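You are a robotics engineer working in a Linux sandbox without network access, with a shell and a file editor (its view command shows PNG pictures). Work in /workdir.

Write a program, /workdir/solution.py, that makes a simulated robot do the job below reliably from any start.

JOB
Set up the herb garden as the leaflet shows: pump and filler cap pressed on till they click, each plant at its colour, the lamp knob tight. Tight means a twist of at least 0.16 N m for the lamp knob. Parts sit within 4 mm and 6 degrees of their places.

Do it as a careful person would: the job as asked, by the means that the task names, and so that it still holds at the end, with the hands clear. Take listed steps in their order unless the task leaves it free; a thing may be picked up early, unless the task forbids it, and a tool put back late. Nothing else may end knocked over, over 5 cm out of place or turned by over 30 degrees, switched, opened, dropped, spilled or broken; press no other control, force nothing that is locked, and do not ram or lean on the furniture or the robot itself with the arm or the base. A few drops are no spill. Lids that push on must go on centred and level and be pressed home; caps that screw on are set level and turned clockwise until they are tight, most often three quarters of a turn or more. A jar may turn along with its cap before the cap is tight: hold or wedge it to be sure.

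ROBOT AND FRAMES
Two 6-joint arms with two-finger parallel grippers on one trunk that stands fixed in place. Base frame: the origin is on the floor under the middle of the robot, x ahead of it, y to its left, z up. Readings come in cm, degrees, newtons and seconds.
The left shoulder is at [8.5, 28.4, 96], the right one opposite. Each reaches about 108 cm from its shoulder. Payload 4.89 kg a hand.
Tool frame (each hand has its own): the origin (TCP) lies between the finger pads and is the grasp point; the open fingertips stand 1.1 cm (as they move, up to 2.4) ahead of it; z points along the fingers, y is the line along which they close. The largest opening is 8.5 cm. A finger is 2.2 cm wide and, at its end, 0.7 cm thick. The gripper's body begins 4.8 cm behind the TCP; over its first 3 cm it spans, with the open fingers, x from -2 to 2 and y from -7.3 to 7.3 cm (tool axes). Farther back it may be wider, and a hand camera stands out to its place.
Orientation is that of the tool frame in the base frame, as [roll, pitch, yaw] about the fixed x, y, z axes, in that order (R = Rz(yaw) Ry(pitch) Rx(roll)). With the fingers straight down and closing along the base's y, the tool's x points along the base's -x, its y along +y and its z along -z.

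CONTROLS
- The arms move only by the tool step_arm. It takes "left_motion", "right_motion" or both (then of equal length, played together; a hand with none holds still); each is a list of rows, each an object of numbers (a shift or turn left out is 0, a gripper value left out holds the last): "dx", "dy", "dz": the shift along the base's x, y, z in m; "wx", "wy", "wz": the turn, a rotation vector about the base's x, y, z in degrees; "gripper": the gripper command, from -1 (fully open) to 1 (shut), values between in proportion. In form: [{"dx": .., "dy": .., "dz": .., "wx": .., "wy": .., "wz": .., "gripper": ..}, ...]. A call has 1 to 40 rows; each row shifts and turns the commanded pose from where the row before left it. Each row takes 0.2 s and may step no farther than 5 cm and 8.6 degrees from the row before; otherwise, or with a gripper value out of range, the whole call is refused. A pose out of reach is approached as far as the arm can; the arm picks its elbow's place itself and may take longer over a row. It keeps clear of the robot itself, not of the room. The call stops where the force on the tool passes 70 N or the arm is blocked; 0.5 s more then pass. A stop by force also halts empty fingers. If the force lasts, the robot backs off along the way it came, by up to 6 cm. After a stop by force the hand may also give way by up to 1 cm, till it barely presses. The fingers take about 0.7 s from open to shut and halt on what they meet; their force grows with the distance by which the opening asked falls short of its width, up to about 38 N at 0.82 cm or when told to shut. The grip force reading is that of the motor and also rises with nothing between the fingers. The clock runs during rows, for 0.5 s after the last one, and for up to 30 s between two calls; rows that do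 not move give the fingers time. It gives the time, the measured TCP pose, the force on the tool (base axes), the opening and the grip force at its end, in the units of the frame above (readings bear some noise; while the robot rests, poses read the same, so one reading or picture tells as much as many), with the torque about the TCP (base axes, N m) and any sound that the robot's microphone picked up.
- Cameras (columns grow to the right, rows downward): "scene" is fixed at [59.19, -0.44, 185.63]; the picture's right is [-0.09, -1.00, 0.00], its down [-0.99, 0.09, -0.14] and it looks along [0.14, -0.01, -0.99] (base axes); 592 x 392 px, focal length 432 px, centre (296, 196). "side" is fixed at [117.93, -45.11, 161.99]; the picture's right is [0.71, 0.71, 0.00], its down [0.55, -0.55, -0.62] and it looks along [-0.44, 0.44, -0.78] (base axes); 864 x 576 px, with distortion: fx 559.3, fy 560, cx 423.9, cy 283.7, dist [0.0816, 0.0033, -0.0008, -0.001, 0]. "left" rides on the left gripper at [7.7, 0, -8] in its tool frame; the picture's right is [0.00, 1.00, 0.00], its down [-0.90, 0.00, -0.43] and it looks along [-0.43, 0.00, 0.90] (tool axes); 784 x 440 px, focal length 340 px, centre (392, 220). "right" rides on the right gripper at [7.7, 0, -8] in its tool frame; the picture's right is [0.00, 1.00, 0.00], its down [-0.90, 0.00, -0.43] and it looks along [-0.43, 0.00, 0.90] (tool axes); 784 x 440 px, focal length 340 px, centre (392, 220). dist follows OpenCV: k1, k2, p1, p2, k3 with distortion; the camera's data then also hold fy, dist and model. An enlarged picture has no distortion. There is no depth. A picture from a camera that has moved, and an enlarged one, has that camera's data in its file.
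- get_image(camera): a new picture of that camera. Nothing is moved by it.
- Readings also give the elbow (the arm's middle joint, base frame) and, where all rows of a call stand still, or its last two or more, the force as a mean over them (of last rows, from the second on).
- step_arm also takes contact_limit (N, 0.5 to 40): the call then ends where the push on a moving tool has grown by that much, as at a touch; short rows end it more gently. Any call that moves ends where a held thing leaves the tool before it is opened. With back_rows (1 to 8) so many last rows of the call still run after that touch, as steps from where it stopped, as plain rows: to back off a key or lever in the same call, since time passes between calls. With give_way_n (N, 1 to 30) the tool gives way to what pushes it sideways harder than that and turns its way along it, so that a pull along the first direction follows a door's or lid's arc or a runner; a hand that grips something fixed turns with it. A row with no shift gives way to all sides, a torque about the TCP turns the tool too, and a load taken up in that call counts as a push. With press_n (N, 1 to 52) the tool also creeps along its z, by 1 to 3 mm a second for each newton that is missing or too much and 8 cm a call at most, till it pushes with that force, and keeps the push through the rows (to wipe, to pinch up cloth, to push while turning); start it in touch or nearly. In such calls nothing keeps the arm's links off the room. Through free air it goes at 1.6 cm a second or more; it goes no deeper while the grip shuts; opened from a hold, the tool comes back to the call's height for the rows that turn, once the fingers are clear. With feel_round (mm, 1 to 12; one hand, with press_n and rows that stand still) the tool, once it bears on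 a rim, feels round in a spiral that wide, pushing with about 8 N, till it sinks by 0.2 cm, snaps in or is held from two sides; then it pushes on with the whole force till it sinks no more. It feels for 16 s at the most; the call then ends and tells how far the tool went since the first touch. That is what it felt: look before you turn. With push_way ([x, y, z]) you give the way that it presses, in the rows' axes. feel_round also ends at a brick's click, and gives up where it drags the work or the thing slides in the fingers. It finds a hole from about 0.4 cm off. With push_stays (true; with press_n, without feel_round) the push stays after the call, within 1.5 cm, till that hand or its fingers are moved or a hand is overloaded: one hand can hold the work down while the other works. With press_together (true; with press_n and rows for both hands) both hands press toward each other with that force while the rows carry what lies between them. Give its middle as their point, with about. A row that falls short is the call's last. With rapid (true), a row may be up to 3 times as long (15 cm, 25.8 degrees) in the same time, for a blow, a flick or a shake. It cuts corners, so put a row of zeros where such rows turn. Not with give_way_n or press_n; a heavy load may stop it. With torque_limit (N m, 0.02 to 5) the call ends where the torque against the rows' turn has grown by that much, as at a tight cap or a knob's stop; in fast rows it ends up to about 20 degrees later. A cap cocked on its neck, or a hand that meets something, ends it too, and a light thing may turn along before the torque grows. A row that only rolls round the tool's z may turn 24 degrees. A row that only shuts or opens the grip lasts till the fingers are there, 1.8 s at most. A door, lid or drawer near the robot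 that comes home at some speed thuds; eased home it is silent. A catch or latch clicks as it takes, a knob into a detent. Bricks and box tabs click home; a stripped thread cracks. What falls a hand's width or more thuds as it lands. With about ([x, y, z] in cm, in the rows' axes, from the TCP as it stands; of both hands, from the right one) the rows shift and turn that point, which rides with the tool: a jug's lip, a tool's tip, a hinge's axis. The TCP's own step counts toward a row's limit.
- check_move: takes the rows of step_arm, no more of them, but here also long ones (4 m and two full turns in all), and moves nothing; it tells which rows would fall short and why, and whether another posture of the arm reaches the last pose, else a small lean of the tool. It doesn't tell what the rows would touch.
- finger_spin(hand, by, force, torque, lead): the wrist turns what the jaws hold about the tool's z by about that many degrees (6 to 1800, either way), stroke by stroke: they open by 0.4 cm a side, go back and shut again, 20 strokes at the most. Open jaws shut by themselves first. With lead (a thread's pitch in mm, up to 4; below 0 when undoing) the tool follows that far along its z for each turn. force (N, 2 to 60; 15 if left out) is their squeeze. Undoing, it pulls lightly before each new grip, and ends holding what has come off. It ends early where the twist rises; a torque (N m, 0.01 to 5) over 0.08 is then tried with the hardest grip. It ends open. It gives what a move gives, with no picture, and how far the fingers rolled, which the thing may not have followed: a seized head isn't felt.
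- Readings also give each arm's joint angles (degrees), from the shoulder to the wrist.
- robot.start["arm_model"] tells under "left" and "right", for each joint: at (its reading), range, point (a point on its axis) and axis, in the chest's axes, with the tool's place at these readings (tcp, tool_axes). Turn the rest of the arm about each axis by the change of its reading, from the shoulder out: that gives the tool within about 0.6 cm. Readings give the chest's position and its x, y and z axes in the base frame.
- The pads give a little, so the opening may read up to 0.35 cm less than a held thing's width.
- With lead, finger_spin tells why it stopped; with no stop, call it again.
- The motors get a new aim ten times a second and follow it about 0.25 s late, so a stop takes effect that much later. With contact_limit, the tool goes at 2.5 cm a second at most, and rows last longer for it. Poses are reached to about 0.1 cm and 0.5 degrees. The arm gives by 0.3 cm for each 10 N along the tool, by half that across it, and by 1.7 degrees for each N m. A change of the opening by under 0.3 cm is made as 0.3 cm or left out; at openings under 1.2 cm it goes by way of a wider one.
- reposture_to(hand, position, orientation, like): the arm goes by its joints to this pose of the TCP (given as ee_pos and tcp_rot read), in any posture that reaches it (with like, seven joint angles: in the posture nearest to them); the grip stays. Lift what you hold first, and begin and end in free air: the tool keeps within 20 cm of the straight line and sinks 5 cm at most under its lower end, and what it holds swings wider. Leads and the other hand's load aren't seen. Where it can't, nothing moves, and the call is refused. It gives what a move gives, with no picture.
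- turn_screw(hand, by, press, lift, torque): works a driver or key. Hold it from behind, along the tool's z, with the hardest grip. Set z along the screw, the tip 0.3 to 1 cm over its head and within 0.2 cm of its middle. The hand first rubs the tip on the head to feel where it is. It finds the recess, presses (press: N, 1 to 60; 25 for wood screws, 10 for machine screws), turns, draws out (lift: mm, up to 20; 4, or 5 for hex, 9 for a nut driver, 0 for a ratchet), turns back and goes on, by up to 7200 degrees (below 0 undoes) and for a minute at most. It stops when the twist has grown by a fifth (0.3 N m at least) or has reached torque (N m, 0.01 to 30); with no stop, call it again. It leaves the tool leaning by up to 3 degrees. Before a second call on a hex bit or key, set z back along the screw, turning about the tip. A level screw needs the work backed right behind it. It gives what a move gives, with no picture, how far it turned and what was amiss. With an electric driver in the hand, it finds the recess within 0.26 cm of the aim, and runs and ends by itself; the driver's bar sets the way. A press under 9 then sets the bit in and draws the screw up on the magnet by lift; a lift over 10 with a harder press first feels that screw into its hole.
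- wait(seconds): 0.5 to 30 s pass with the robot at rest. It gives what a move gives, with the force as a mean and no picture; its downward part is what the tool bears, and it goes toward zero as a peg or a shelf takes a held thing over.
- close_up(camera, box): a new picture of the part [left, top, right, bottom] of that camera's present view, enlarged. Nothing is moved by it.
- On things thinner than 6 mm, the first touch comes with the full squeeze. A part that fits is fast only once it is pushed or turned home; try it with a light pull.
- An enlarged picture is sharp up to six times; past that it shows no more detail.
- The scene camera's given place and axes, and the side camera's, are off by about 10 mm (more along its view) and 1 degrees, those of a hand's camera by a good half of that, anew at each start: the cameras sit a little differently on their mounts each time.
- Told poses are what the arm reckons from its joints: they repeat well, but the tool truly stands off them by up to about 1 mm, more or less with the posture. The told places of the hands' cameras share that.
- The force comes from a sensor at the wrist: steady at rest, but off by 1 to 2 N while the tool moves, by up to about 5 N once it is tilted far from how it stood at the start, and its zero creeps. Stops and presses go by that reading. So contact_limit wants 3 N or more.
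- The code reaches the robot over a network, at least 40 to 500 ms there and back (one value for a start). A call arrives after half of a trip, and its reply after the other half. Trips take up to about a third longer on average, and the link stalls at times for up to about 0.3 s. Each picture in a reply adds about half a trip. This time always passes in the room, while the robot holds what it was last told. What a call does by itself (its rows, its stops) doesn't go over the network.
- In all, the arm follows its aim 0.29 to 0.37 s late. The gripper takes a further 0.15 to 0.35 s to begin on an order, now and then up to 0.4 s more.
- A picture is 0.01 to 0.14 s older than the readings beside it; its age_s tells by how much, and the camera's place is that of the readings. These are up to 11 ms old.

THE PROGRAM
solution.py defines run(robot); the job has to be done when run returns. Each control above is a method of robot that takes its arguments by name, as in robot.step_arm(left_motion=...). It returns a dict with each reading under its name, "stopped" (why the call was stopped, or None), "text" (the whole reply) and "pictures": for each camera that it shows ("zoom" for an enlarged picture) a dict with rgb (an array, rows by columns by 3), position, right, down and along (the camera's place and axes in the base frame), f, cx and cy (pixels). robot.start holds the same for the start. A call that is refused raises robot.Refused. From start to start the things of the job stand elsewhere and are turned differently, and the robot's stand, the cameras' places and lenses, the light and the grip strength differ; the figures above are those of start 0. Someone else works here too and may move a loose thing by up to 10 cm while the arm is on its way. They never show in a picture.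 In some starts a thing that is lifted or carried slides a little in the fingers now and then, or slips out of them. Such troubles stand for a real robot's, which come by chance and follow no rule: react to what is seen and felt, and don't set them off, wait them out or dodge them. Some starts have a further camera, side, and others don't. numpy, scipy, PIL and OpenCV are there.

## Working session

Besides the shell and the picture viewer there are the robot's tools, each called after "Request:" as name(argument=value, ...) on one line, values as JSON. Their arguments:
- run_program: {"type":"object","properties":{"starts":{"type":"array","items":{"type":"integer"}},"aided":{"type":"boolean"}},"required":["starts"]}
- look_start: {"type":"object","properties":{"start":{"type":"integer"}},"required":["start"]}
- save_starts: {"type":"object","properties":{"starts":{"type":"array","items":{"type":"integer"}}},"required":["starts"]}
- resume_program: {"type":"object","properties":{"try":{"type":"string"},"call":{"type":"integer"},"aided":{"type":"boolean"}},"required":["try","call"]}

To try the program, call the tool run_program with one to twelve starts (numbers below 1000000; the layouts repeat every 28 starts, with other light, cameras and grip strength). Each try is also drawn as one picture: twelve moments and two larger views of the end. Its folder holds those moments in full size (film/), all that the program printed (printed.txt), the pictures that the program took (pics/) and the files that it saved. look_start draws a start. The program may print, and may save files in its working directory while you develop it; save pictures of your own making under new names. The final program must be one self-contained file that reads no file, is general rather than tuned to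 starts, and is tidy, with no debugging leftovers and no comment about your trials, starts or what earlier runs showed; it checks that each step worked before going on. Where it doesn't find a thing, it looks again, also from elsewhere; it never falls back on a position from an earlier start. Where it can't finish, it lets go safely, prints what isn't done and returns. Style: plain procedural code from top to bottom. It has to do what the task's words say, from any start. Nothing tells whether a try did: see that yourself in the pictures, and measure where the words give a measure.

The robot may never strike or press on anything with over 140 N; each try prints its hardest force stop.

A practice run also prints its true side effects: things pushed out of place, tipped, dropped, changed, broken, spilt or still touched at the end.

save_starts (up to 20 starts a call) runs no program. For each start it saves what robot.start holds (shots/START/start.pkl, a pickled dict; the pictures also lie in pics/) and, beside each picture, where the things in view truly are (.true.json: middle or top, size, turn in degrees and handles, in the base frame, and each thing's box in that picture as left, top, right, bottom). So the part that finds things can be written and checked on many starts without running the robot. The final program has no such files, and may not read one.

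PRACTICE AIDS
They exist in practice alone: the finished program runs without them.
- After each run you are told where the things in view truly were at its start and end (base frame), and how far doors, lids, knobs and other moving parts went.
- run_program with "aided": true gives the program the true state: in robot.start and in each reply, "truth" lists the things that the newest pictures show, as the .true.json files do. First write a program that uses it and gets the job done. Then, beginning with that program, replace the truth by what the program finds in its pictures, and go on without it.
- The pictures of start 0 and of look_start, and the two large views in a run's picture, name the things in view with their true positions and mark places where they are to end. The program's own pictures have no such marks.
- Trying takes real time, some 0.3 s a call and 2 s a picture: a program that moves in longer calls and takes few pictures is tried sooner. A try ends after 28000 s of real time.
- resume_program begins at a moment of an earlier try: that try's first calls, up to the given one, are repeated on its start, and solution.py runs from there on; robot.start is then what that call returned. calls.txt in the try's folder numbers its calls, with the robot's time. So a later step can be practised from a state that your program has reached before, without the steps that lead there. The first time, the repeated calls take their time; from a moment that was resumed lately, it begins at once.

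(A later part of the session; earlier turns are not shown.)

```bash
cd /workdir && cat src/b_vision.py src/c_motion.py
```

```text
# ---------------------------------------------------------------- pictures

def project(view, points, mount=None):
    """The pixels at which the view shows these points."""
    mount = mounts.get(view["camera"], np.zeros(6)) if mount is None else mount
    local = (carry(view["from_base"], points) - mount[:3]) @ frame(turn=mount[3:])[:3, :3].T
    return local[..., :2] / np.maximum(local[..., 2:], 0.5) * view["f"] + view["centre"]


def eye(view):
    return carry(inverse(view["from_base"]), mounts.get(view["camera"], np.zeros(6))[:3])


def fingertip(width):
    """How far the fingertips stand ahead of the TCP at this opening."""
    return np.sqrt(5.715 ** 2 - (width / 2 - 0.6) ** 2) - 3.28


def fill(image, pixels, value=1):
    hull = cv2.convexHull(np.clip(pixels, -8000, 8000).astype(np.float32))
    cv2.fillConvexPoly(image, np.round(hull * 8).astype(np.int32), value, shift=3)


def make_view(camera, shown):
    """A picture, ready for measuring: even colours, the camera's data, and a mask of what the fingers leave free."""
    u, _, v = np.linalg.svd(np.array([shown["right"], shown["down"], shown["along"]], float))
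    place = frame(shown["position"] - levels.get(camera, 0) * Z)
    place[:3, :3] = (u @ v).T
    rgb = cv2.GaussianBlur(np.asarray(shown["rgb"], np.float32), (0, 0), 0.7)
    if camera not in gains:
        red, green, blue = rgb.reshape(-1, 3).T + 1
        wood = (red > 1.1 * green) & (red < 1.5 * green) & (green > 1.25 * blue) & (green > 50)
        gains[camera] = np.array([125, 97, 65]) / np.median(rgb.reshape(-1, 3)[wood], axis=0)
    view = {"camera": camera, "from_base": inverse(place), "f": shown["f"],
            "centre": np.array([shown["cx"], shown["cy"]]) - 0.5,
            "rgb": rgb * gains[camera].astype(np.float32), "free": np.ones(rgb.shape[:2], np.uint8)}
    if camera != "scene":
        half, tip = now[camera + "_width"] / 2, fingertip(now[camera + "_width"])
        margin = 0.12 if camera in mounts else 0.8
        pad = [(half, tip), (half + 0.7, tip), (half + 1.3, tip - 0.7), (half + 1.3, tip - 4), (half, tip - 4)]
        link = [(half + 0.2, tip - 3.9), (half + 3.2, tip - 4.5), (7, -6.5), (0.7, -6.5)]
        for side in (-1, 1):
            for shape, depth in ((pad, 1.1), (link, 1.5)):
                points = [(x, side * (y + dy), z + margin) for y, z in shape for dy in (-margin, margin)
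                          for x in (-depth - margin, depth + margin)]
                fill(view["free"], project(view, carry(tool(camera), points)), 0)
    return view


def picture(camera):
    return make_view(camera, now["robot"].get_image(camera=camera)["pictures"][camera])


def enlarged(view, points):
    """A new, enlarged picture of the part of this view in which the points lie."""
    size = np.array(view["free"].shape[::-1])
    pixels = np.clip(project(view, points), 0, size)
    half = size / 2 * np.clip(np.max(np.ptp(pixels, axis=0) / size), 0.2, 1)
    middle = np.clip((pixels.min(axis=0) + pixels.max(axis=0)) / 2, half, size - half)
    box = [int(v) for v in np.r_[middle - half, middle + half]]
    return make_view(view["camera"], now["robot"].close_up(camera=view["camera"], box=box)["pictures"]["zoom"])


def outline(name, pose, margin=0.0):
    """Points all over the surface of a thing's solids."""
    points = []
    for x, y, hx, hy, radius, foot, top in SOLIDS[kind(name)]:
        heights = np.linspace(foot, top + margin, int((top - foot) / 2) + 2)
        rim = disc(radius + margin, 0)[::4] if radius + margin else np.zeros((1, 3))
        for px in np.linspace(x - hx, x + hx, int(np.ceil(hx)) + 1):
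            for py in np.linspace(y - hy, y + hy, int(np.ceil(hy)) + 1):
                points += [rim + (px, py, z) for z in heights]
    return carry(pose, np.concatenate(points))


def without(view, names):
    """The view with these known things, and what the hands hold, blanked out."""
    free = view["free"].copy()
    for name, pose in [(name, things[name]) for name in names] + [(held[hand]["name"], part_pose(hand)) for hand in held]:
        for points, _, _ in LOOKS[kind(name)]:
            fill(free, project(view, carry(pose, points)), 0)
    return {**view, "free": free}


def likeness(rgb, colour):
    """How well each pixel has this colour, from 0 to 1."""
    red, green, blue = np.moveaxis(rgb, -1, 0)
    total = red + green + blue + 15
    values = ((red - blue) / total, (2 * green - red - blue) / total, total / 3 - 5)
    result = np.ones(total.shape, np.float32)
    for value, (low, high), soft in zip(values, COLOURS[colour], (0.04, 0.04, 14)):
        result *= np.clip(np.minimum(value - low, high - value) / soft + 0.5, 0, 1)
    return result


def pieces(look, pose, floor):
    """The pieces of a look, in the part's frame, as far as they stand above the floor that hides the rest."""
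    for points, colour, use in look[::-1] if tilt_of(pose) > 135 else look:
        heights = carry(pose, points)[:, 2]
        if heights.max() > floor + 0.2:
            points = points + np.outer(np.maximum(floor - heights, 0), pose[2, :3])
            yield points, colour, use.split("/")[-fallen(pose)]


def top_view(view, corner, size, per_cm):
    """The picture laid out on a level plane (rows along x, columns along y), and where it is valid."""
    grid = np.mgrid[0:size[0], 0:size[1], 0:1].transpose(1, 2, 3, 0)[:, :, 0] / per_cm + corner
    pixels = project(view, grid).astype(np.float32)
    return (cv2.remap(view["rgb"], pixels, None, cv2.INTER_LINEAR),
            cv2.remap(view["free"], pixels, None, cv2.INTER_NEAREST).astype(np.float32))


def slide(view, look, poses, reach, floor, ground):
    """Slide the look, in each of these poses, over the view. Gives the best score and pose at every shift."""
    middle, camera = poses[0][:3, 3], eye(view)
    main = next(carry(poses[0], points) for points, _, use in pieces(look, poses[0], floor) if "area" in use)
    level = min(main[:, 2].max(), camera[2] - 4)
    per_cm = float(np.clip(70 / np.ptp(main, axis=0).max(), 3, 8 if max(reach) < 20 else 5))
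    drawn = []
    for pose in poses:
        rays = [(carry(pose, points) - camera, colour, use) for points, colour, use in pieces(look, pose, floor)]
        drawn.append([((camera + ray * (level - camera[2]) / np.minimum(ray[:, 2:], -3) - middle)[:, :2] * per_cm,
                       colour, use) for ray, colour, use in rays])
    band = max(2, int(0.8 * per_cm))
    spots = np.concatenate([spots for shapes in drawn for spots, _, use in shapes if "area" in use])
    low = np.floor(spots.min(axis=0)).astype(int) - band - 1
    size = np.ceil(spots.max(axis=0)).astype(int) + band + 2 - low
    steps = np.round(np.array(reach) * per_cm).astype(int)
    rgb, valid = top_view(view, np.r_[middle[:2] + (low - steps) / per_cm, level], size + 2 * steps, per_cm)
    colours = sorted({colour for _, colour, use in drawn[0] if "area" in use})
    masks = {colour: likeness(rgb, colour) * valid for colour in colours + [ground] * bool(ground)}

    def mean(colour, area):
        area = area.astype(np.float32)
        seen = cv2.matchTemplate(valid, area, cv2.TM_CCORR)
        return cv2.matchTemplate(masks[colour], area, cv2.TM_CCORR) / np.maximum(seen, 0.5 * area.sum() + 1)

    scores = []
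    kernel = cv2.getStructuringElement(cv2.MORPH_ELLIPSE, (2 * band + 1, 2 * band + 1))
    for shapes in drawn:
        labels = np.zeros(size, np.uint8)
        for spots, colour, use in shapes:
            fill(labels, (spots - low)[:, ::-1], colours.index(colour) + 1 if "area" in use else 99)
        total, weights = 0.0, 1e-6
        for label, colour in enumerate(colours, 1):
            inside = (labels == label).astype(np.uint8)
            around = (cv2.dilate(inside, kernel) > inside) & (labels < 99)
            weight = inside.sum() ** 0.25
            total, weights = total + weight * (mean(colour, inside) - mean(colour, around)), weights + weight
        score = total / weights
        if ground:
            body = (labels > 0).astype(np.uint8)
            score = score * (0.4 + 0.6 * mean(ground, cv2.dilate(body, kernel) > body))
        scores.append(score)
    return np.max(scores, axis=0), np.argmax(scores, axis=0), steps, per_cm


def search(view, look, poses, reach, floor=0.0, ground=None, count=1):
    """The places within reach of these poses where the view shows the look best, each as score and pose."""
    scores, best, steps, per_cm = slide(view, look, poses, reach, floor, ground)
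    found = []
    for _ in range(count):
        peak = np.unravel_index(np.argmax(scores), scores.shape)
        shift = np.r_[(peak - steps) / per_cm, 0]
        if max(reach) > 2 and np.linalg.norm(shift) > 1:
            found += search(view, look, [shifted(pose, shift) for pose in poses], (2, 2), floor, ground)
        else:
            found.append((float(scores[peak]), shifted(poses[best[peak]], shift)))
        cv2.circle(scores, (int(peak[1]), int(peak[0])), int(3 * per_cm), -1, -1)
    return sorted(found, key=lambda entry: -entry[0])


def nearest_edges(view, pixels, normals, colour, span):
    """How far out along each normal, within the span, a thing of this colour ends, and whether an edge shows there."""
    offsets = np.arange(-span - 2, span + 2.1, 0.5)
    lines = pixels[:, None] + offsets[None, :, None] * normals[:, None]
    rgb = np.mean([cv2.remap(view["rgb"], (lines + aside * normals[:, None, ::-1] * (1, -1)).astype(np.float32), None,
                             cv2.INTER_LINEAR, borderMode=cv2.BORDER_REPLICATE) for aside in (-1.3, 0, 1.3)], axis=0)
    change = np.linalg.norm((rgb[:, 2:] - rgb[:, :-2]) @ CONTRAST, axis=2)
    before, at, after = change[:, 2:-4], change[:, 3:-3], change[:, 4:-2]
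    like = likeness(rgb, colour)
    merit = np.sqrt(at) * (0.15 + 0.25 * like[:, :-8] + np.maximum(like[:, :-8] - like[:, 8:], 0))
    merit *= (at >= before) * (at >= after) * np.exp(-0.5 * (offsets[4:-4] / span) ** 2)
    best = np.arange(len(pixels)), np.argmax(merit, axis=1)
    fine = 0.25 * (before - after)[best] / np.minimum((before - 2 * at + after)[best], -1e-6)
    return offsets[4:-4][best[1]] + np.clip(fine, -0.25, 0.25), (at[best] > 3) & (merit[best] > 0)


def edges(view, look, pose, floor, leeway):
    """Points on the look's outlines, their outward directions in the picture, and the nearest edges that it shows.

    Also gives for each point whether an edge was seen, and the size of a cm in pixels there."""
    shapes = [(points, cv2.convexHull(project(view, carry(pose, points)).astype(np.float32), returnPoints=False)[:, 0],
               colour, use) for points, colour, use in pieces(look, pose, floor)]
    rims = [project(view, carry(pose, points[hull])).astype(np.float32) for points, hull, _, _ in shapes]
    rows = []
    for index, (points, hull, colour, use) in enumerate(shapes):
        if "edge" not in use or len(hull) < 3:
            continue
        free = view["free"].copy()
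        for other, (_, _, other_colour, other_use) in enumerate(shapes):
            if other > index and other_use != "area" or other < index and other_colour == colour and "area" in use:
                fill(free, rims[other], 0)
        sides = np.roll(rims[index], -1, axis=0) - rims[index]
        lengths = np.linalg.norm(sides, axis=1) + 1e-6
        ends = np.cumsum(lengths)
        along = np.linspace(0, ends[-1], int(np.clip(ends[-1] / 4, 12, 160)) * 2 + 1)[1::2]
        k = np.searchsorted(ends, along)
        share = ((ends[k] - along) / lengths[k])[:, None]
        model = points[hull[k]] * share + points[np.roll(hull, -1)[k]] * (1 - share)
        tangent = sides[k] / lengths[k, None]
        normal = tangent[:, ::-1] * (1, -1)
        pixels = project(view, carry(pose, model))
        scale = view["f"] / np.maximum(carry(view["from_base"] @ pose, model)[:, 2], 1)
        span = np.ceil(np.clip(leeway * np.median(scale), 2, 40))
        offset, seen = nearest_edges(view, pixels, normal, colour, span)
        near = (pixels[:, None] + np.array([-2, 2])[None, :, None] * normal[:, None]).astype(np.float32)
        shown = cv2.remap(free, near, None, cv2.INTER_NEAREST).all(axis=1)
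        rows.append(np.c_[model, normal, pixels + offset[:, None] * normal, seen, scale][shown])
    rows = np.concatenate(rows) if rows else np.zeros((0, 9))
    return rows[:, :3], rows[:, 3:5], rows[:, 5:7], rows[:, 7] > 0, rows[:, 8]


def fit(views, look, pose, shifts, turns=(), floor=0.0, leeway=0.5, pivot=None, calibrate=False):
    """Shift and turn the pose, along and about these axes, till the look's outlines lie on the views' edges.

    Gives the pose and the share of the outline that agrees. To calibrate, the camera's mount is fitted as well."""
    camera = views[0]["camera"]
    pivot = pose[:3, 3] if pivot is None else pivot
    shifts, turns = np.reshape(shifts, (-1, 3)), np.reshape(turns, (-1, 3))
    values = np.zeros(len(shifts) + len(turns))
    if calibrate:
        values = np.r_[values, mounts.setdefault(camera, np.zeros(6))]
    stiffness = np.r_[np.full(len(shifts), 1.0), np.full(len(values) - len(shifts), 0.1)]

    def posed(values):
        turn = values[len(shifts):len(shifts) + len(turns)] @ turns
        return shifted(turned(pose, turn, pivot), values[:len(shifts)] @ shifts)

    def misses(values):
        now_at, mount = posed(values), values[-6:] if calibrate else None
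        return np.concatenate([np.sum((project(view, carry(now_at, model), mount) - pixels) * normal, axis=1)
                               for view, (model, normal, pixels, _, _) in zip(views, found)])

    for width in np.geomspace(leeway, 0.08, 5):
        found = [edges(view, look, posed(values), floor, width) for view in views]
        seen, scale = (np.concatenate([entry[k] for entry in found]) for k in (3, 4))
        if seen.sum() < 12:
            return pose, 0.0
        values = least_squares(lambda v: np.r_[misses(v)[seen], stiffness * v], values, loss="cauchy", max_nfev=12,
                               f_scale=max(0.5, 0.25 * width * np.median(scale))).x
        if calibrate:
            mounts[camera] = values[-6:]
    return posed(values), float(np.mean(seen & (np.abs(misses(values)) < np.maximum(0.8, 0.04 * scale))))


# ---------------------------------------------------------------- the arms

SIDES = {"left": 1, "right": -1}
OTHER = {"left": "right", "right": "left"}
UPPER_AND_FOREARM, ARM_OFFSET, WRIST_LINK, HAND_LENGTH = 81.6, 13.4, 10.0, 24.2
CAMERA, CAMERA_AIM = np.array([7.7, 0, -8]), np.array([-0.35, 0, 0.94])
WIDE_OPEN = 8.5


def command(control, **arguments):
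    """Call one of the robot's controls, keep its readings and count the clicks that it heard."""
    try:
        reply = getattr(now["robot"], control)(**arguments)
    except now["robot"].Refused as refusal:
        raise Trouble(f"{control} was refused: {refusal}") from refusal
    now.update(reply, clicks=now["clicks"] + ("snap" in str(reply.get("heard"))))
    return reply


def tool(hand):
    pose = frame(now[hand + "_ee_pos"] - levels.get(hand, 0) * Z)
    pose[:3, :3] = Rotation.from_euler("xyz", now[hand + "_tcp_rot"], degrees=True).as_matrix()
    return pose


def pointing(position, yaw, lean):
    """A tool pose whose fingers point down, leaned toward the yaw's direction, with the camera behind them."""
    return upright(position, yaw) @ frame(turn=(180 - lean) * Y)


def heading(pose):
    """The yaw of a tool pose."""
    return np.degrees(np.arctan2(-pose[0, 1], pose[1, 1]))


def backed(pose, length):
    return pose @ frame(-length * Z)


def viewpoint(point, length, yaw, lean):
    """The tool pose from which the hand's camera sees the point from that far."""
    pose = pointing((0, 0, 0), yaw, lean)
    return shifted(pose, point - carry(pose, CAMERA + length * CAMERA_AIM))


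def between(start, goals, stride, swing):
    """Tool poses on straight lines through the goals, a stride and a swing apart at most. The wrist never winds up."""
    poses = [start]
    for goal in goals:
        first, yaw = poses[-1], heading(goal) - heading(poses[-1])
        shift, lean = difference(first, turned(goal, -yaw * Z, goal[:3, 3]))
        count = int(np.ceil(max(np.linalg.norm(shift) / stride, (abs(yaw) + np.linalg.norm(lean)) / swing, 1)))
        for share in np.arange(1, count + 1) / count:
            pose = turned(turned(first, share * lean, first[:3, 3]), share * yaw * Z, first[:3, 3])
            poses.append(shifted(pose, share * shift))
    return poses


def play(hand, rows, **options):
    """Play the rows, and give the last reply."""
    for first in range(0, len(rows), 40):
        reply = command("step_arm", **{hand + "_motion": rows[first:first + 40]}, **options)
        if hand in held and now[hand + "_width"] < held[hand]["width"] - 0.45 or "left the tool" in str(reply["stopped"]):
            raise Lost("it slipped out of the fingers")
        if reply["stopped"]:
            break
    return reply


def move(hand, goals, stride=4.5, swing=8.0, rest=0, **options):
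    """Go through the goals on straight lines, then rest for some rows."""
    poses = between(tool(hand), goals, stride, swing)
    steps = [difference(start, goal) for start, goal in zip(poses, poses[1:])]
    rows = [dict(zip(("dx", "dy", "dz", "wx", "wy", "wz"), np.r_[shift / 100, turn].tolist())) for shift, turn in steps]
    return play(hand, rows + [{}] * rest, **options)


def set_opening(hand, opening):
    command("step_arm", **{hand + "_motion": [{"gripper": float(np.clip(1 - 2 * opening / WIDE_OPEN, -1, 1))}]})


def arm_base(hand):
    return np.add(now["chest position"], now["robot"].start["arm_model"][hand]["point"][0])


def wrist_joints(hand, pose):
    """Where the wrist's last and middle joint and the forearm's end are with the tool in this pose."""
    last = pose[:3, 3] - HAND_LENGTH * pose[:3, 2] - arm_base(hand)
    way = np.arctan2(last[1], last[0]) + SIDES[hand] * np.arcsin(ARM_OFFSET / max(np.hypot(*last[:2]), 20))
    across = np.array([-np.sin(way), np.cos(way), 0])
    link = np.cross(pose[:3, 2], across)
    middle = last - WRIST_LINK * link / np.linalg.norm(link)
    return arm_base(hand) + np.array([last, middle, middle - across * (last @ across)])


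def slack(hand, pose):
    """By how much the arm could stretch farther in this pose, or its forearm move out over the table's side."""
    forearm = wrist_joints(hand, pose)[2]
    room = SIDES[hand] * (table.get(hand, 100 * SIDES[hand]) - forearm[1])
    return min(UPPER_AND_FOREARM - np.linalg.norm(forearm - arm_base(hand)), room - 1.0, 140 - abs(heading(pose)))


def arm_balls(hand, pose):
    """Balls that fill the wrist and the forearm, in the base frame."""
    last, middle, forearm = wrist_joints(hand, pose)
    centres = np.r_[np.linspace(last, 1.3 * middle - 0.3 * last, 4), np.linspace(middle, forearm, 4),
                    np.linspace(forearm, 0.6 * forearm + 0.4 * arm_base(hand), 8)]
    return np.c_[centres, np.full(len(centres), 4.3)]


def hand_balls(opening):
    """Balls that fill the hand at this opening: x, y, z in the tool frame, and the radius."""
    half, tip = opening / 2, fingertip(opening)
    one_side = [(x, half + 0.36, tip - 0.36, 0.36) for x in (-0.74, 0, 0.74)]
    one_side += [(x, half + 0.63, tip - z, 0.63) for x in (-0.5, 0.5) for z in (1.2, 2.1, 3.0, 3.9)]
    one_side += [(x, half + 1.1, tip - 4.6, 0.9) for x in (-0.7, 0.7)]
    one_side += [(0, half + 2.5, tip - 5.2, 1.0), (0, half / 2 + 4.5, tip / 2 - 6.4, 1.1), (0, 6.2, -7.8, 1.3),
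                 (0, 1, -7, 2.1), (0, 2.5, -8.5, 2.1), (8.2, 1.1, -9.8, 1.8), (8.2, 3.3, -9.8, 1.8)]
    middle = [(-4.3, 0, -10.3, 2.3)] + [(0, 0, z, 4.2) for z in (-12, -16, -20, -24)]
    return np.r_[one_side, np.multiply(one_side, (1, -1, 1, 1)), middle]


def part_balls(name, pose):
    points = outline(name, pose)
    return np.c_[points, np.zeros(len(points))]


def clearance(hand, poses, balls, names, floor=-np.inf):
    """For each pose, the least gap from the balls that ride with it, and from the hand's arm, to those of the things'
    solids that stand above the floor. It is negative where the balls cut into the floor."""
    balls = np.array([np.r_[np.c_[carry(pose, balls[:, :3]), balls[:, 3]], arm_balls(hand, pose) if hand else balls[:0]]
                      for pose in poses])
    centres, radii = balls[..., :3], balls[..., 3]
    gaps = np.full(centres.shape[:2], 50.0)
    for name in names:
        local = (centres - things[name][:3, 3]) @ things[name][:3, :3]
        for x, y, hx, hy, radius, foot, top in SOLIDS[kind(name)]:
            if things[name][2] @ (x, y, top, 1) > floor + 0.15:
                beyond = np.maximum(np.abs(local - (x, y, (foot + top) / 2)) - (hx, hy, (top - foot) / 2), 0)
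                aside = np.maximum(np.hypot(beyond[..., 0], beyond[..., 1]) - radius, 0)
                gaps = np.minimum(gaps, np.hypot(aside, beyond[..., 2]) - 0.01)
    above = (centres[..., 2] - radii).min(axis=1) - floor
    return np.where(above < 0, above, (gaps - radii).min(axis=1))


def raised(hand, pose, height):
    """The pose brought up to this height, and as much nearer to the arm's base as that needs."""
    pose = shifted(pose, max(height - pose[2, 3], 0) * Z)
    inward = (arm_base(hand) * (1, 0.6, 1) - pose[:3, 3]) * (1, 1, 0)
    for _ in range(20):
        if slack(hand, pose) < 0.3:
            pose = shifted(pose, inward / np.linalg.norm(inward))
    return pose


def stride_of(hand):
    return 3.5 if hand in held else 4.5


def route(hand, goal):
    """The lowest way, if any, over the things to the goal that leaves room for the hand and what it holds."""
    start, balls = tool(hand), hand_balls(now[hand + "_width"])
    if hand in held:
        balls = np.r_[balls, part_balls(held[hand]["name"], held[hand]["grip"])]
    ends = np.minimum(clearance(hand, [start, goal], balls, things) - 0.3, 1.0)
    margin = 1.5 if distance(start, goal) > 3 or abs(heading(goal) - heading(start)) > 20 else ends.min()
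    for height in min(start[2, 3], goal[2, 3]) + np.arange(0, 40, 1.5):
        across = between(raised(hand, start, height), [raised(hand, goal, height)], stride_of(hand) - 0.1, 7.9)
        across = [raised(hand, pose, 0) for pose in across]
        legs = [(start, across[:1], ends[0]), (across[0], across[1:], margin), (across[-1], [goal], ends[1])]
        if all(clearance(hand, between(first, onward, 1.2, 6), balls, things, TABLE_HEIGHT).min() >= need
               for first, onward, need in legs):
            stops = [pose for before, pose in zip([start] + across, across) if not np.allclose(before, pose)]
            return stops + [shifted(goal, 0.3 * Z), goal]
    return None


def go_over(hand, goal, rest):
    stops = route(hand, goal)
    if not stops:
        raise Trouble(f"there is no free way for the {hand} arm")
    if move(hand, stops, stride_of(hand), rest=rest)["stopped"] or distance(tool(hand), goal) > 1.0:
        raise Trouble(f"the {hand} arm did not get where it was sent")


def park(hand):
    """Take the hand out of the other one's way and out of the scene camera's view of the table."""
    place = pointing(arm_base(hand) * (1, 0.75, 1) + (37, 0, 8), 0, 0)
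    if distance(tool(hand), place) > 1.5:
        go_over(hand, place, 0)


def travel(hand, goal, rest=2):
    """Only one hand works at a time: the other one is parked first."""
    park(OTHER[hand])
    now["hand"] = hand
    go_over(hand, goal, rest)
```

```bash
cd /workdir && cat src/d_find.py
```

```text
# ---------------------------------------------------------------- finding things

ON_THE_TABLE = ["deck", "tank", "basket rack", "plant rack", "block", "lamp", "leaflet", "cap", "pump", "knob",
                "dome 1", "dome 2"]
TOPS = {"basket rack": BASKET_RACK_TOP, "plant rack": PLANT_RACK_TOP, "deck": DECK_TOP, "tank": 0.3, "lamp": 1.4}
LEAST_SCORES = {"dome": 0.7, "tank": 0.3, "leaflet": 0.55, "post": np.inf}
LEAST_SHARES = {"post": 0.55, "basil": np.inf}


def riders(name):
    """All that stands on or in this thing."""
    return [rider for other in stands_on if stands_on[other] == name for rider in [other] + riders(other)]


def carriers(name):
    """The things under this one, from the lowest up, and the thing itself."""
    return (carriers(stands_on[name]) if name in stands_on else []) + [name]


def others_than(name):
    return [other for other in things if name not in carriers(other)]


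def relocate(name, pose):
    change = pose @ inverse(things[name])
    for other in [name] + riders(name):
        things[other] = change @ things[other]


def put_on(name, carrier, pose, depth):
    """Note that the thing stands at this pose, so deep in the carrier or, with none, on the table."""
    things[name], stands_on[name], sunk[name] = pose, carrier, depth
    if not carrier:
        del stands_on[name]


def floor_of(name):
    """The height of the surface round the thing."""
    return things[name][2, 3] + sunk.get(name, 0)


def resting(name, spot):
    """The poses in which a part may rest on this spot, upright or fallen over."""
    return [frame(spot + height * Z, tilt * Y) @ frame(turn=roll * Z)
            for tilt, roll, height in [(0, 0, 0)] + RESTS.get(kind(name), [])]


def middle_of(name, pose):
    return outline(name, pose).mean(axis=0)


def spins(name, pose, limit=180):
    """The pose, turned to all the yaws within the limit that make a difference for this thing."""
    limit = min(limit, 180 if 40 < tilt_of(pose) < 140 else PERIODS.get(kind(name), 0) / 2)
    pivot = middle_of(name, pose) if fallen(pose) else pose[:3, 3]
    return [turned(pose, yaw * Z, pivot) for yaw in np.linspace(-limit, limit, 2 * int(np.ceil(limit / 5)) + 1)]


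def ground_of(name):
    return None if name in stands_on or name == "deck" else "wood"


def in_sight(view, name):
    """The share of the thing that lies in the free part of the view."""
    pixels = project(view, outline(name, things[name])).astype(np.float32)
    return cv2.remap(view["free"], pixels[None], None, cv2.INTER_NEAREST).mean()


def view_of(view, name, everything=False):
    """The view without what may hide the thing or be taken for it, or without everything else that is known."""
    def away(other):
        return np.hypot(*(things[other][:3, 3] - eye(view))[:2])

    others = [other for other in things if other not in carriers(name) and things[other][2, 3] + 6 > floor_of(name)]
    return without(view, [other for other in others if everything or other in riders(name) or away(other) < away(name)])


def locate(view, name, reach=3.5):
    """Look for the thing within reach of where it was. If the view shows it, note its place."""
    look, floor, before, clear = LOOKS[kind(name)], floor_of(name), things[name], view_of(view, name)
    turns = [Z] * (kind(name) in PERIODS and name != "post" or fallen(before))
    if name == "lamp" and name in stands_on:
        turns.append(before[:3, 1])
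    pose, share = fit([clear], look, before, [X, Y], turns, floor)
    if share < (0.6 if fallen(before) else LEAST_SHARES.get(kind(name), 0.8)):
        poses = spins(name, before, 180 if reach > 5 or kind(name) == "basil" and not fallen(before) else 10)
        score, pose = search(view_of(view, name, reach > 5), look, poses, (reach, reach), floor, ground_of(name))[0]
        pose, share = fit([clear], look, pose, [X, Y], turns, floor)
        if share < (0.7 if score < LEAST_SCORES.get(kind(name), 0.35) else 0.3 * (view["camera"] in mounts)):
            return False
    relocate(name, pose)
    return True


def look_around(hand):
    """Take a picture and bring up to date the places of the things on the table that it shows well."""
    view = picture(hand)
    for name in list(things):
        if name not in stands_on and name != "leaflet" and not fallen(things[name]):
            if distance(things[name], tool(hand)) < 45 and in_sight(view, name) > 0.8 and not locate(view, name):
                locate(view, name, 13)
    return view


def look_at(hand, point, length, yaw=0):
    """Bring the hand's camera over the point: leaned, turned less or farther off where reach and room demand it."""
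    for more, share, lean, turn in itertools.product((0, 8, 16), (1, 0.6, 0.3), range(0, 50, 5), (0, 20, 40)):
        pose = viewpoint(point, length + more, share * yaw + turn * SIDES[hand], lean)
        if slack(hand, pose) > 0.5 and clearance(hand, [pose], hand_balls(now[hand + "_width"]), things)[0] > 2:
            if route(hand, pose):
                return travel(hand, pose)
    raise Trouble(f"the {hand} camera cannot be brought over the place")


def lookouts():
    """Views of the table from one place after another: first the scene camera's, then those of the hands."""
    for hand in SIDES:
        park(hand)
    yield picture("scene")
    for hand in SIDES:
        for x, y in ((72, 10), (72, 35), (90, 35), (90, 10)):
            look_at(hand, np.array([x, SIDES[hand] * y, TABLE_HEIGHT]), 40)
            yield picture(hand)


def search_table(view, name, rests=1):
    """The place on the table, if any, where the view shows the thing best, in the first so many ways of resting."""
    look = LOOKS["full rack" if name == "basket rack" and name not in things else kind(name)]
    view, found = without(view, others_than(name)), []
    for pose in resting(name, np.array([105 if name == "leaflet" else 90, 0, TABLE_HEIGHT]))[:rests]:
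        poses = spins(name, pose, 20 if name == "leaflet" else 180)
        found += search(view, look, poses, (35, 60), TABLE_HEIGHT, None if name == "deck" else "wood", count=3)
    found = [(score, pose) for score, pose in found if pose[0, 3] > table["front"] - 3]
    score, pose = max(found, key=lambda entry: entry[0], default=(0, None))
    return pose if score > min(LEAST_SCORES.get(kind(name), 0.35), 0.7) else None


def find(hand, name, view):
    """Find the thing in this view, or else from farther off and from other sides, or else all over the table."""
    loose = name not in stands_on and not fallen(things[name])
    if locate(view, name) or loose and locate(view, name, 13):
        return view
    for yaw in (0, 50, -50):
        look_at(hand, middle_of(name, things[name]), 32, yaw)
        view = picture(hand)
        if locate(view, name) or loose and locate(view, name, 15):
            return view
    if kind(name) in RESTS:
        raise Lost("it is not where it was")
    for view in lookouts():
        pose = search_table(view, name)
        if pose is not None:
            look_at(hand, pose[:3, 3], 35)
            relocate(name, shifted(things[name], (pose - things[name])[:3, 3] * (1, 1, 0)))
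            view = picture(hand)
            if locate(view, name, 15):
                return view
    raise Trouble(f"the {name} was not found")


def support_at(point):
    """The highest thing on whose top a part may lie at this point, or None for the table."""
    for name in sorted(set(TOPS) & set(things), key=lambda name: -things[name][2, 3] - TOPS[name]):
        local, body = carry(inverse(things[name]), point)[:2], outline(name, np.eye(4))[:, :2]
        if np.all(local > body.min(axis=0)) and np.all(local < body.max(axis=0)):
            return name
    return None


def guesses(views, name, spot, homes):
    """The ways in which a part may lie near the spot, fitted to the views: each a merit, carrier, pose and depth."""
    look, options = LOOKS[kind(name)], [(*home, True) for home in homes]
    for support in {support_at(point) for radius in (0, 5, 10, 15) for point in spot + disc(radius, 0)} - {name}:
        level = things[support][2, 3] + TOPS[support] if support else TABLE_HEIGHT
        options += [(support, pose, level - pose[2, 3], False) for pose in resting(name, np.r_[spot[:2], level])]
    for carrier, start, depth, at_home in options:
        put_on(name, carrier, shifted(start, (spot - middle_of(name, start)) * (1, 1, 0)), depth)
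        floor, poses = floor_of(name), spins(name, things[name])
        found = [entry for view in views for entry in search(view_of(view, name, True), look, poses, (14, 14), floor, count=2)]
        under = [support_at(middle_of(name, pose)) for _, pose in found]
        found = [entry for entry, support in zip(found, under) if support == carrier or at_home and support]
        for pose in [pose for _, pose in sorted(found, key=lambda entry: -entry[0])[:3]] + [start] * at_home:
            things[name] = pose
            clear = [view_of(view, name) for view in views]
            for shifts, turns, handicap in (([X, Y], [Z], 0.0), ([X, Y, Z], [X, Y, Z], 0.2)):
                pose, share = fit(clear, look, pose, shifts, turns, floor, 0.8, middle_of(name, pose))
                if -1 < outline(name, pose)[:, 2].min() - floor + max(depth, 0) < 1.5 + max(depth, 0):
                    scores = sorted(search(view, look, [pose], (0, 0), floor)[0][0] for view in clear)
                    # A cap has the same outline either way up, so the rim inside it counts for more.
                    bonus = 0.35 * (name == "cap" and tilt_of(pose) > 135)
                    yield share + np.mean(scores[1:]) + bonus - handicap, carrier, pose, floor - pose[2, 3]


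def find_fallen(hand, name, spot, homes):
    """Look for a part near the spot: in one of its homes, or on the table or on top of something, any way up."""
    views = []
    for yaw in (-95, 0, 95):
        look_at(hand, spot + 3 * Z, 30, yaw)
        views.append(look_around(hand))
    merit, *place = max(guesses(views, name, spot, homes), key=lambda entry: entry[0], default=(0, *homes[0]))
    put_on(name, *place)
    now["just found"] = name if merit > 0.95 else None
    return merit > 0.95


def measure_table(view):
    corner = np.array([40, -90, TABLE_HEIGHT])
    rgb, valid = top_view(view, corner, (200, 360), 2)
    wood = cv2.morphologyEx((likeness(rgb, "wood") * valid > 0.5).astype(np.uint8), cv2.MORPH_OPEN, np.ones((5, 5)))
    _, labels, stats, _ = cv2.connectedComponentsWithStats(wood)
    top = labels == 1 + np.argmax(stats[1:, cv2.CC_STAT_AREA])
    rows, columns = top[top.any(axis=1)], top.T[top.any(axis=0)]
    table["front"] = corner[0] + np.percentile(np.argmax(columns, axis=1), 25) / 2
    table["right"] = corner[1] + np.percentile(np.argmax(rows, axis=1), 40) / 2
    table["left"] = corner[1] + (359 - np.percentile(np.argmax(rows[:, ::-1], axis=1), 25)) / 2


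def calibrate(hand):
    """Find how the hand's camera sits on its mount, from views of the deck's rings from several sides."""
    for _ in range(3):
        look_at(hand, things["deck"][:3, 3], 38)
        views = [picture(hand)]
        find(hand, "deck", views[0])
        for yaw, lean, length in [(30, 20, 34), (80, 0, 32), (120, -10, 32), (0, -10, 28), (-40, 0, 30)]:
            pose = viewpoint(things["deck"][:3, 3], length, -SIDES[hand] * yaw, lean)
            if slack(hand, pose) > 0.5 and clearance(hand, [pose], hand_balls(now[hand + "_width"]), things)[0] > 3:
                travel(hand, pose)
                views.append(picture(hand))
        pose, share = fit(views, LOOKS["deck"], things["deck"], [X, Y, Z], [Z], leeway=1.2, calibrate=True)
        if share > 0.9:
            levels[hand] = pose[2, 3] - TABLE_HEIGHT
            things["deck"] = shifted(pose, -levels[hand] * Z)
            return
        del mounts[hand]
    raise Trouble(f"the {hand} camera could not be calibrated")


def name_plants(hand):
    """Tell the plants in the rack apart by the colour of what grows on their plugs."""
    amounts = np.zeros((len(RACK_HOLES), 2))
    for yaw in (-25, 25):
        look_at(hand, things["plant rack"][:3, 3] + 6 * Z, 28, yaw)
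        view = picture(hand)
        find(hand, "plant rack", view)
        for hole, (x, y) in enumerate(RACK_HOLES):
            crown = np.zeros_like(view["free"])
            fill(crown, project(view, carry(things["plant rack"], disc(1.5, 7.5, 9.5, x=x, y=y))))
            amounts[hole] += [likeness(view["rgb"], colour)[crown > 0].mean() for colour in ("purple", "green")]
    amounts = np.sqrt(amounts / amounts.max(axis=0))
    costs = np.c_[-amounts, np.zeros(len(amounts))].repeat(2, axis=1)
    for hole, index in zip(*linear_sum_assignment(costs)):
        name = f"{('basil', 'rosemary', 'seed plug')[index // 2]} {index % 2 + 1}"
        pose = things["plant rack"] @ frame((*RACK_HOLES[hole], HOLDER_FLOOR))
        put_on(name, "plant rack", pose, PLANT_RACK_TOP - HOLDER_FLOOR)
    for name in riders("plant rack"):
        locate(view, name, 1)


def survey():
    """Find all the parts, first roughly with the scene camera, then with the hands' cameras."""
    for hand in SIDES:
        move(hand, [shifted(tool(hand), max(104 - tool(hand)[2, 3], 0) * Z)])
    for view in lookouts():
        if not table:
            measure_table(view)
        for name in ON_THE_TABLE:
            pose = None if name in things else search_table(view, name)
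            if pose is not None:
                things[name] = pose
        if len(things) == len(ON_THE_TABLE):
            break
    else:
        raise Trouble("not found: " + ", ".join(name for name in ON_THE_TABLE if name not in things))
    for number, (x, y) in enumerate(RACK_HOLES, 1):
        pose = things["basket rack"] @ frame((x, y, BASKET_RACK_TOP - FLANGE))
        put_on(f"basket {number}", "basket rack", pose, FLANGE)
    put_on("post", "block", things["block"] @ frame(HOLDER_FLOOR * Z), BLOCK_TOP - HOLDER_FLOOR)
    rough = dict(things)
    for hand in SIDES:
        calibrate(hand)
        for name in ["basket rack"] if hand == "left" else ["lamp", "cap", "tank"]:
            look_at(hand, things[name][:3, 3], 38)
            look_around(hand)
        if hand == "left":
            name_plants(hand)
    drift = np.median([things[name][:3, 3] - rough[name][:3, 3] for name in ON_THE_TABLE if name != "leaflet"], axis=0)
    things["leaflet"] = shifted(things["leaflet"], drift)
    table.update(front=table["front"] + drift[0], left=table["left"] + drift[1], right=table["right"] + drift[1])
```

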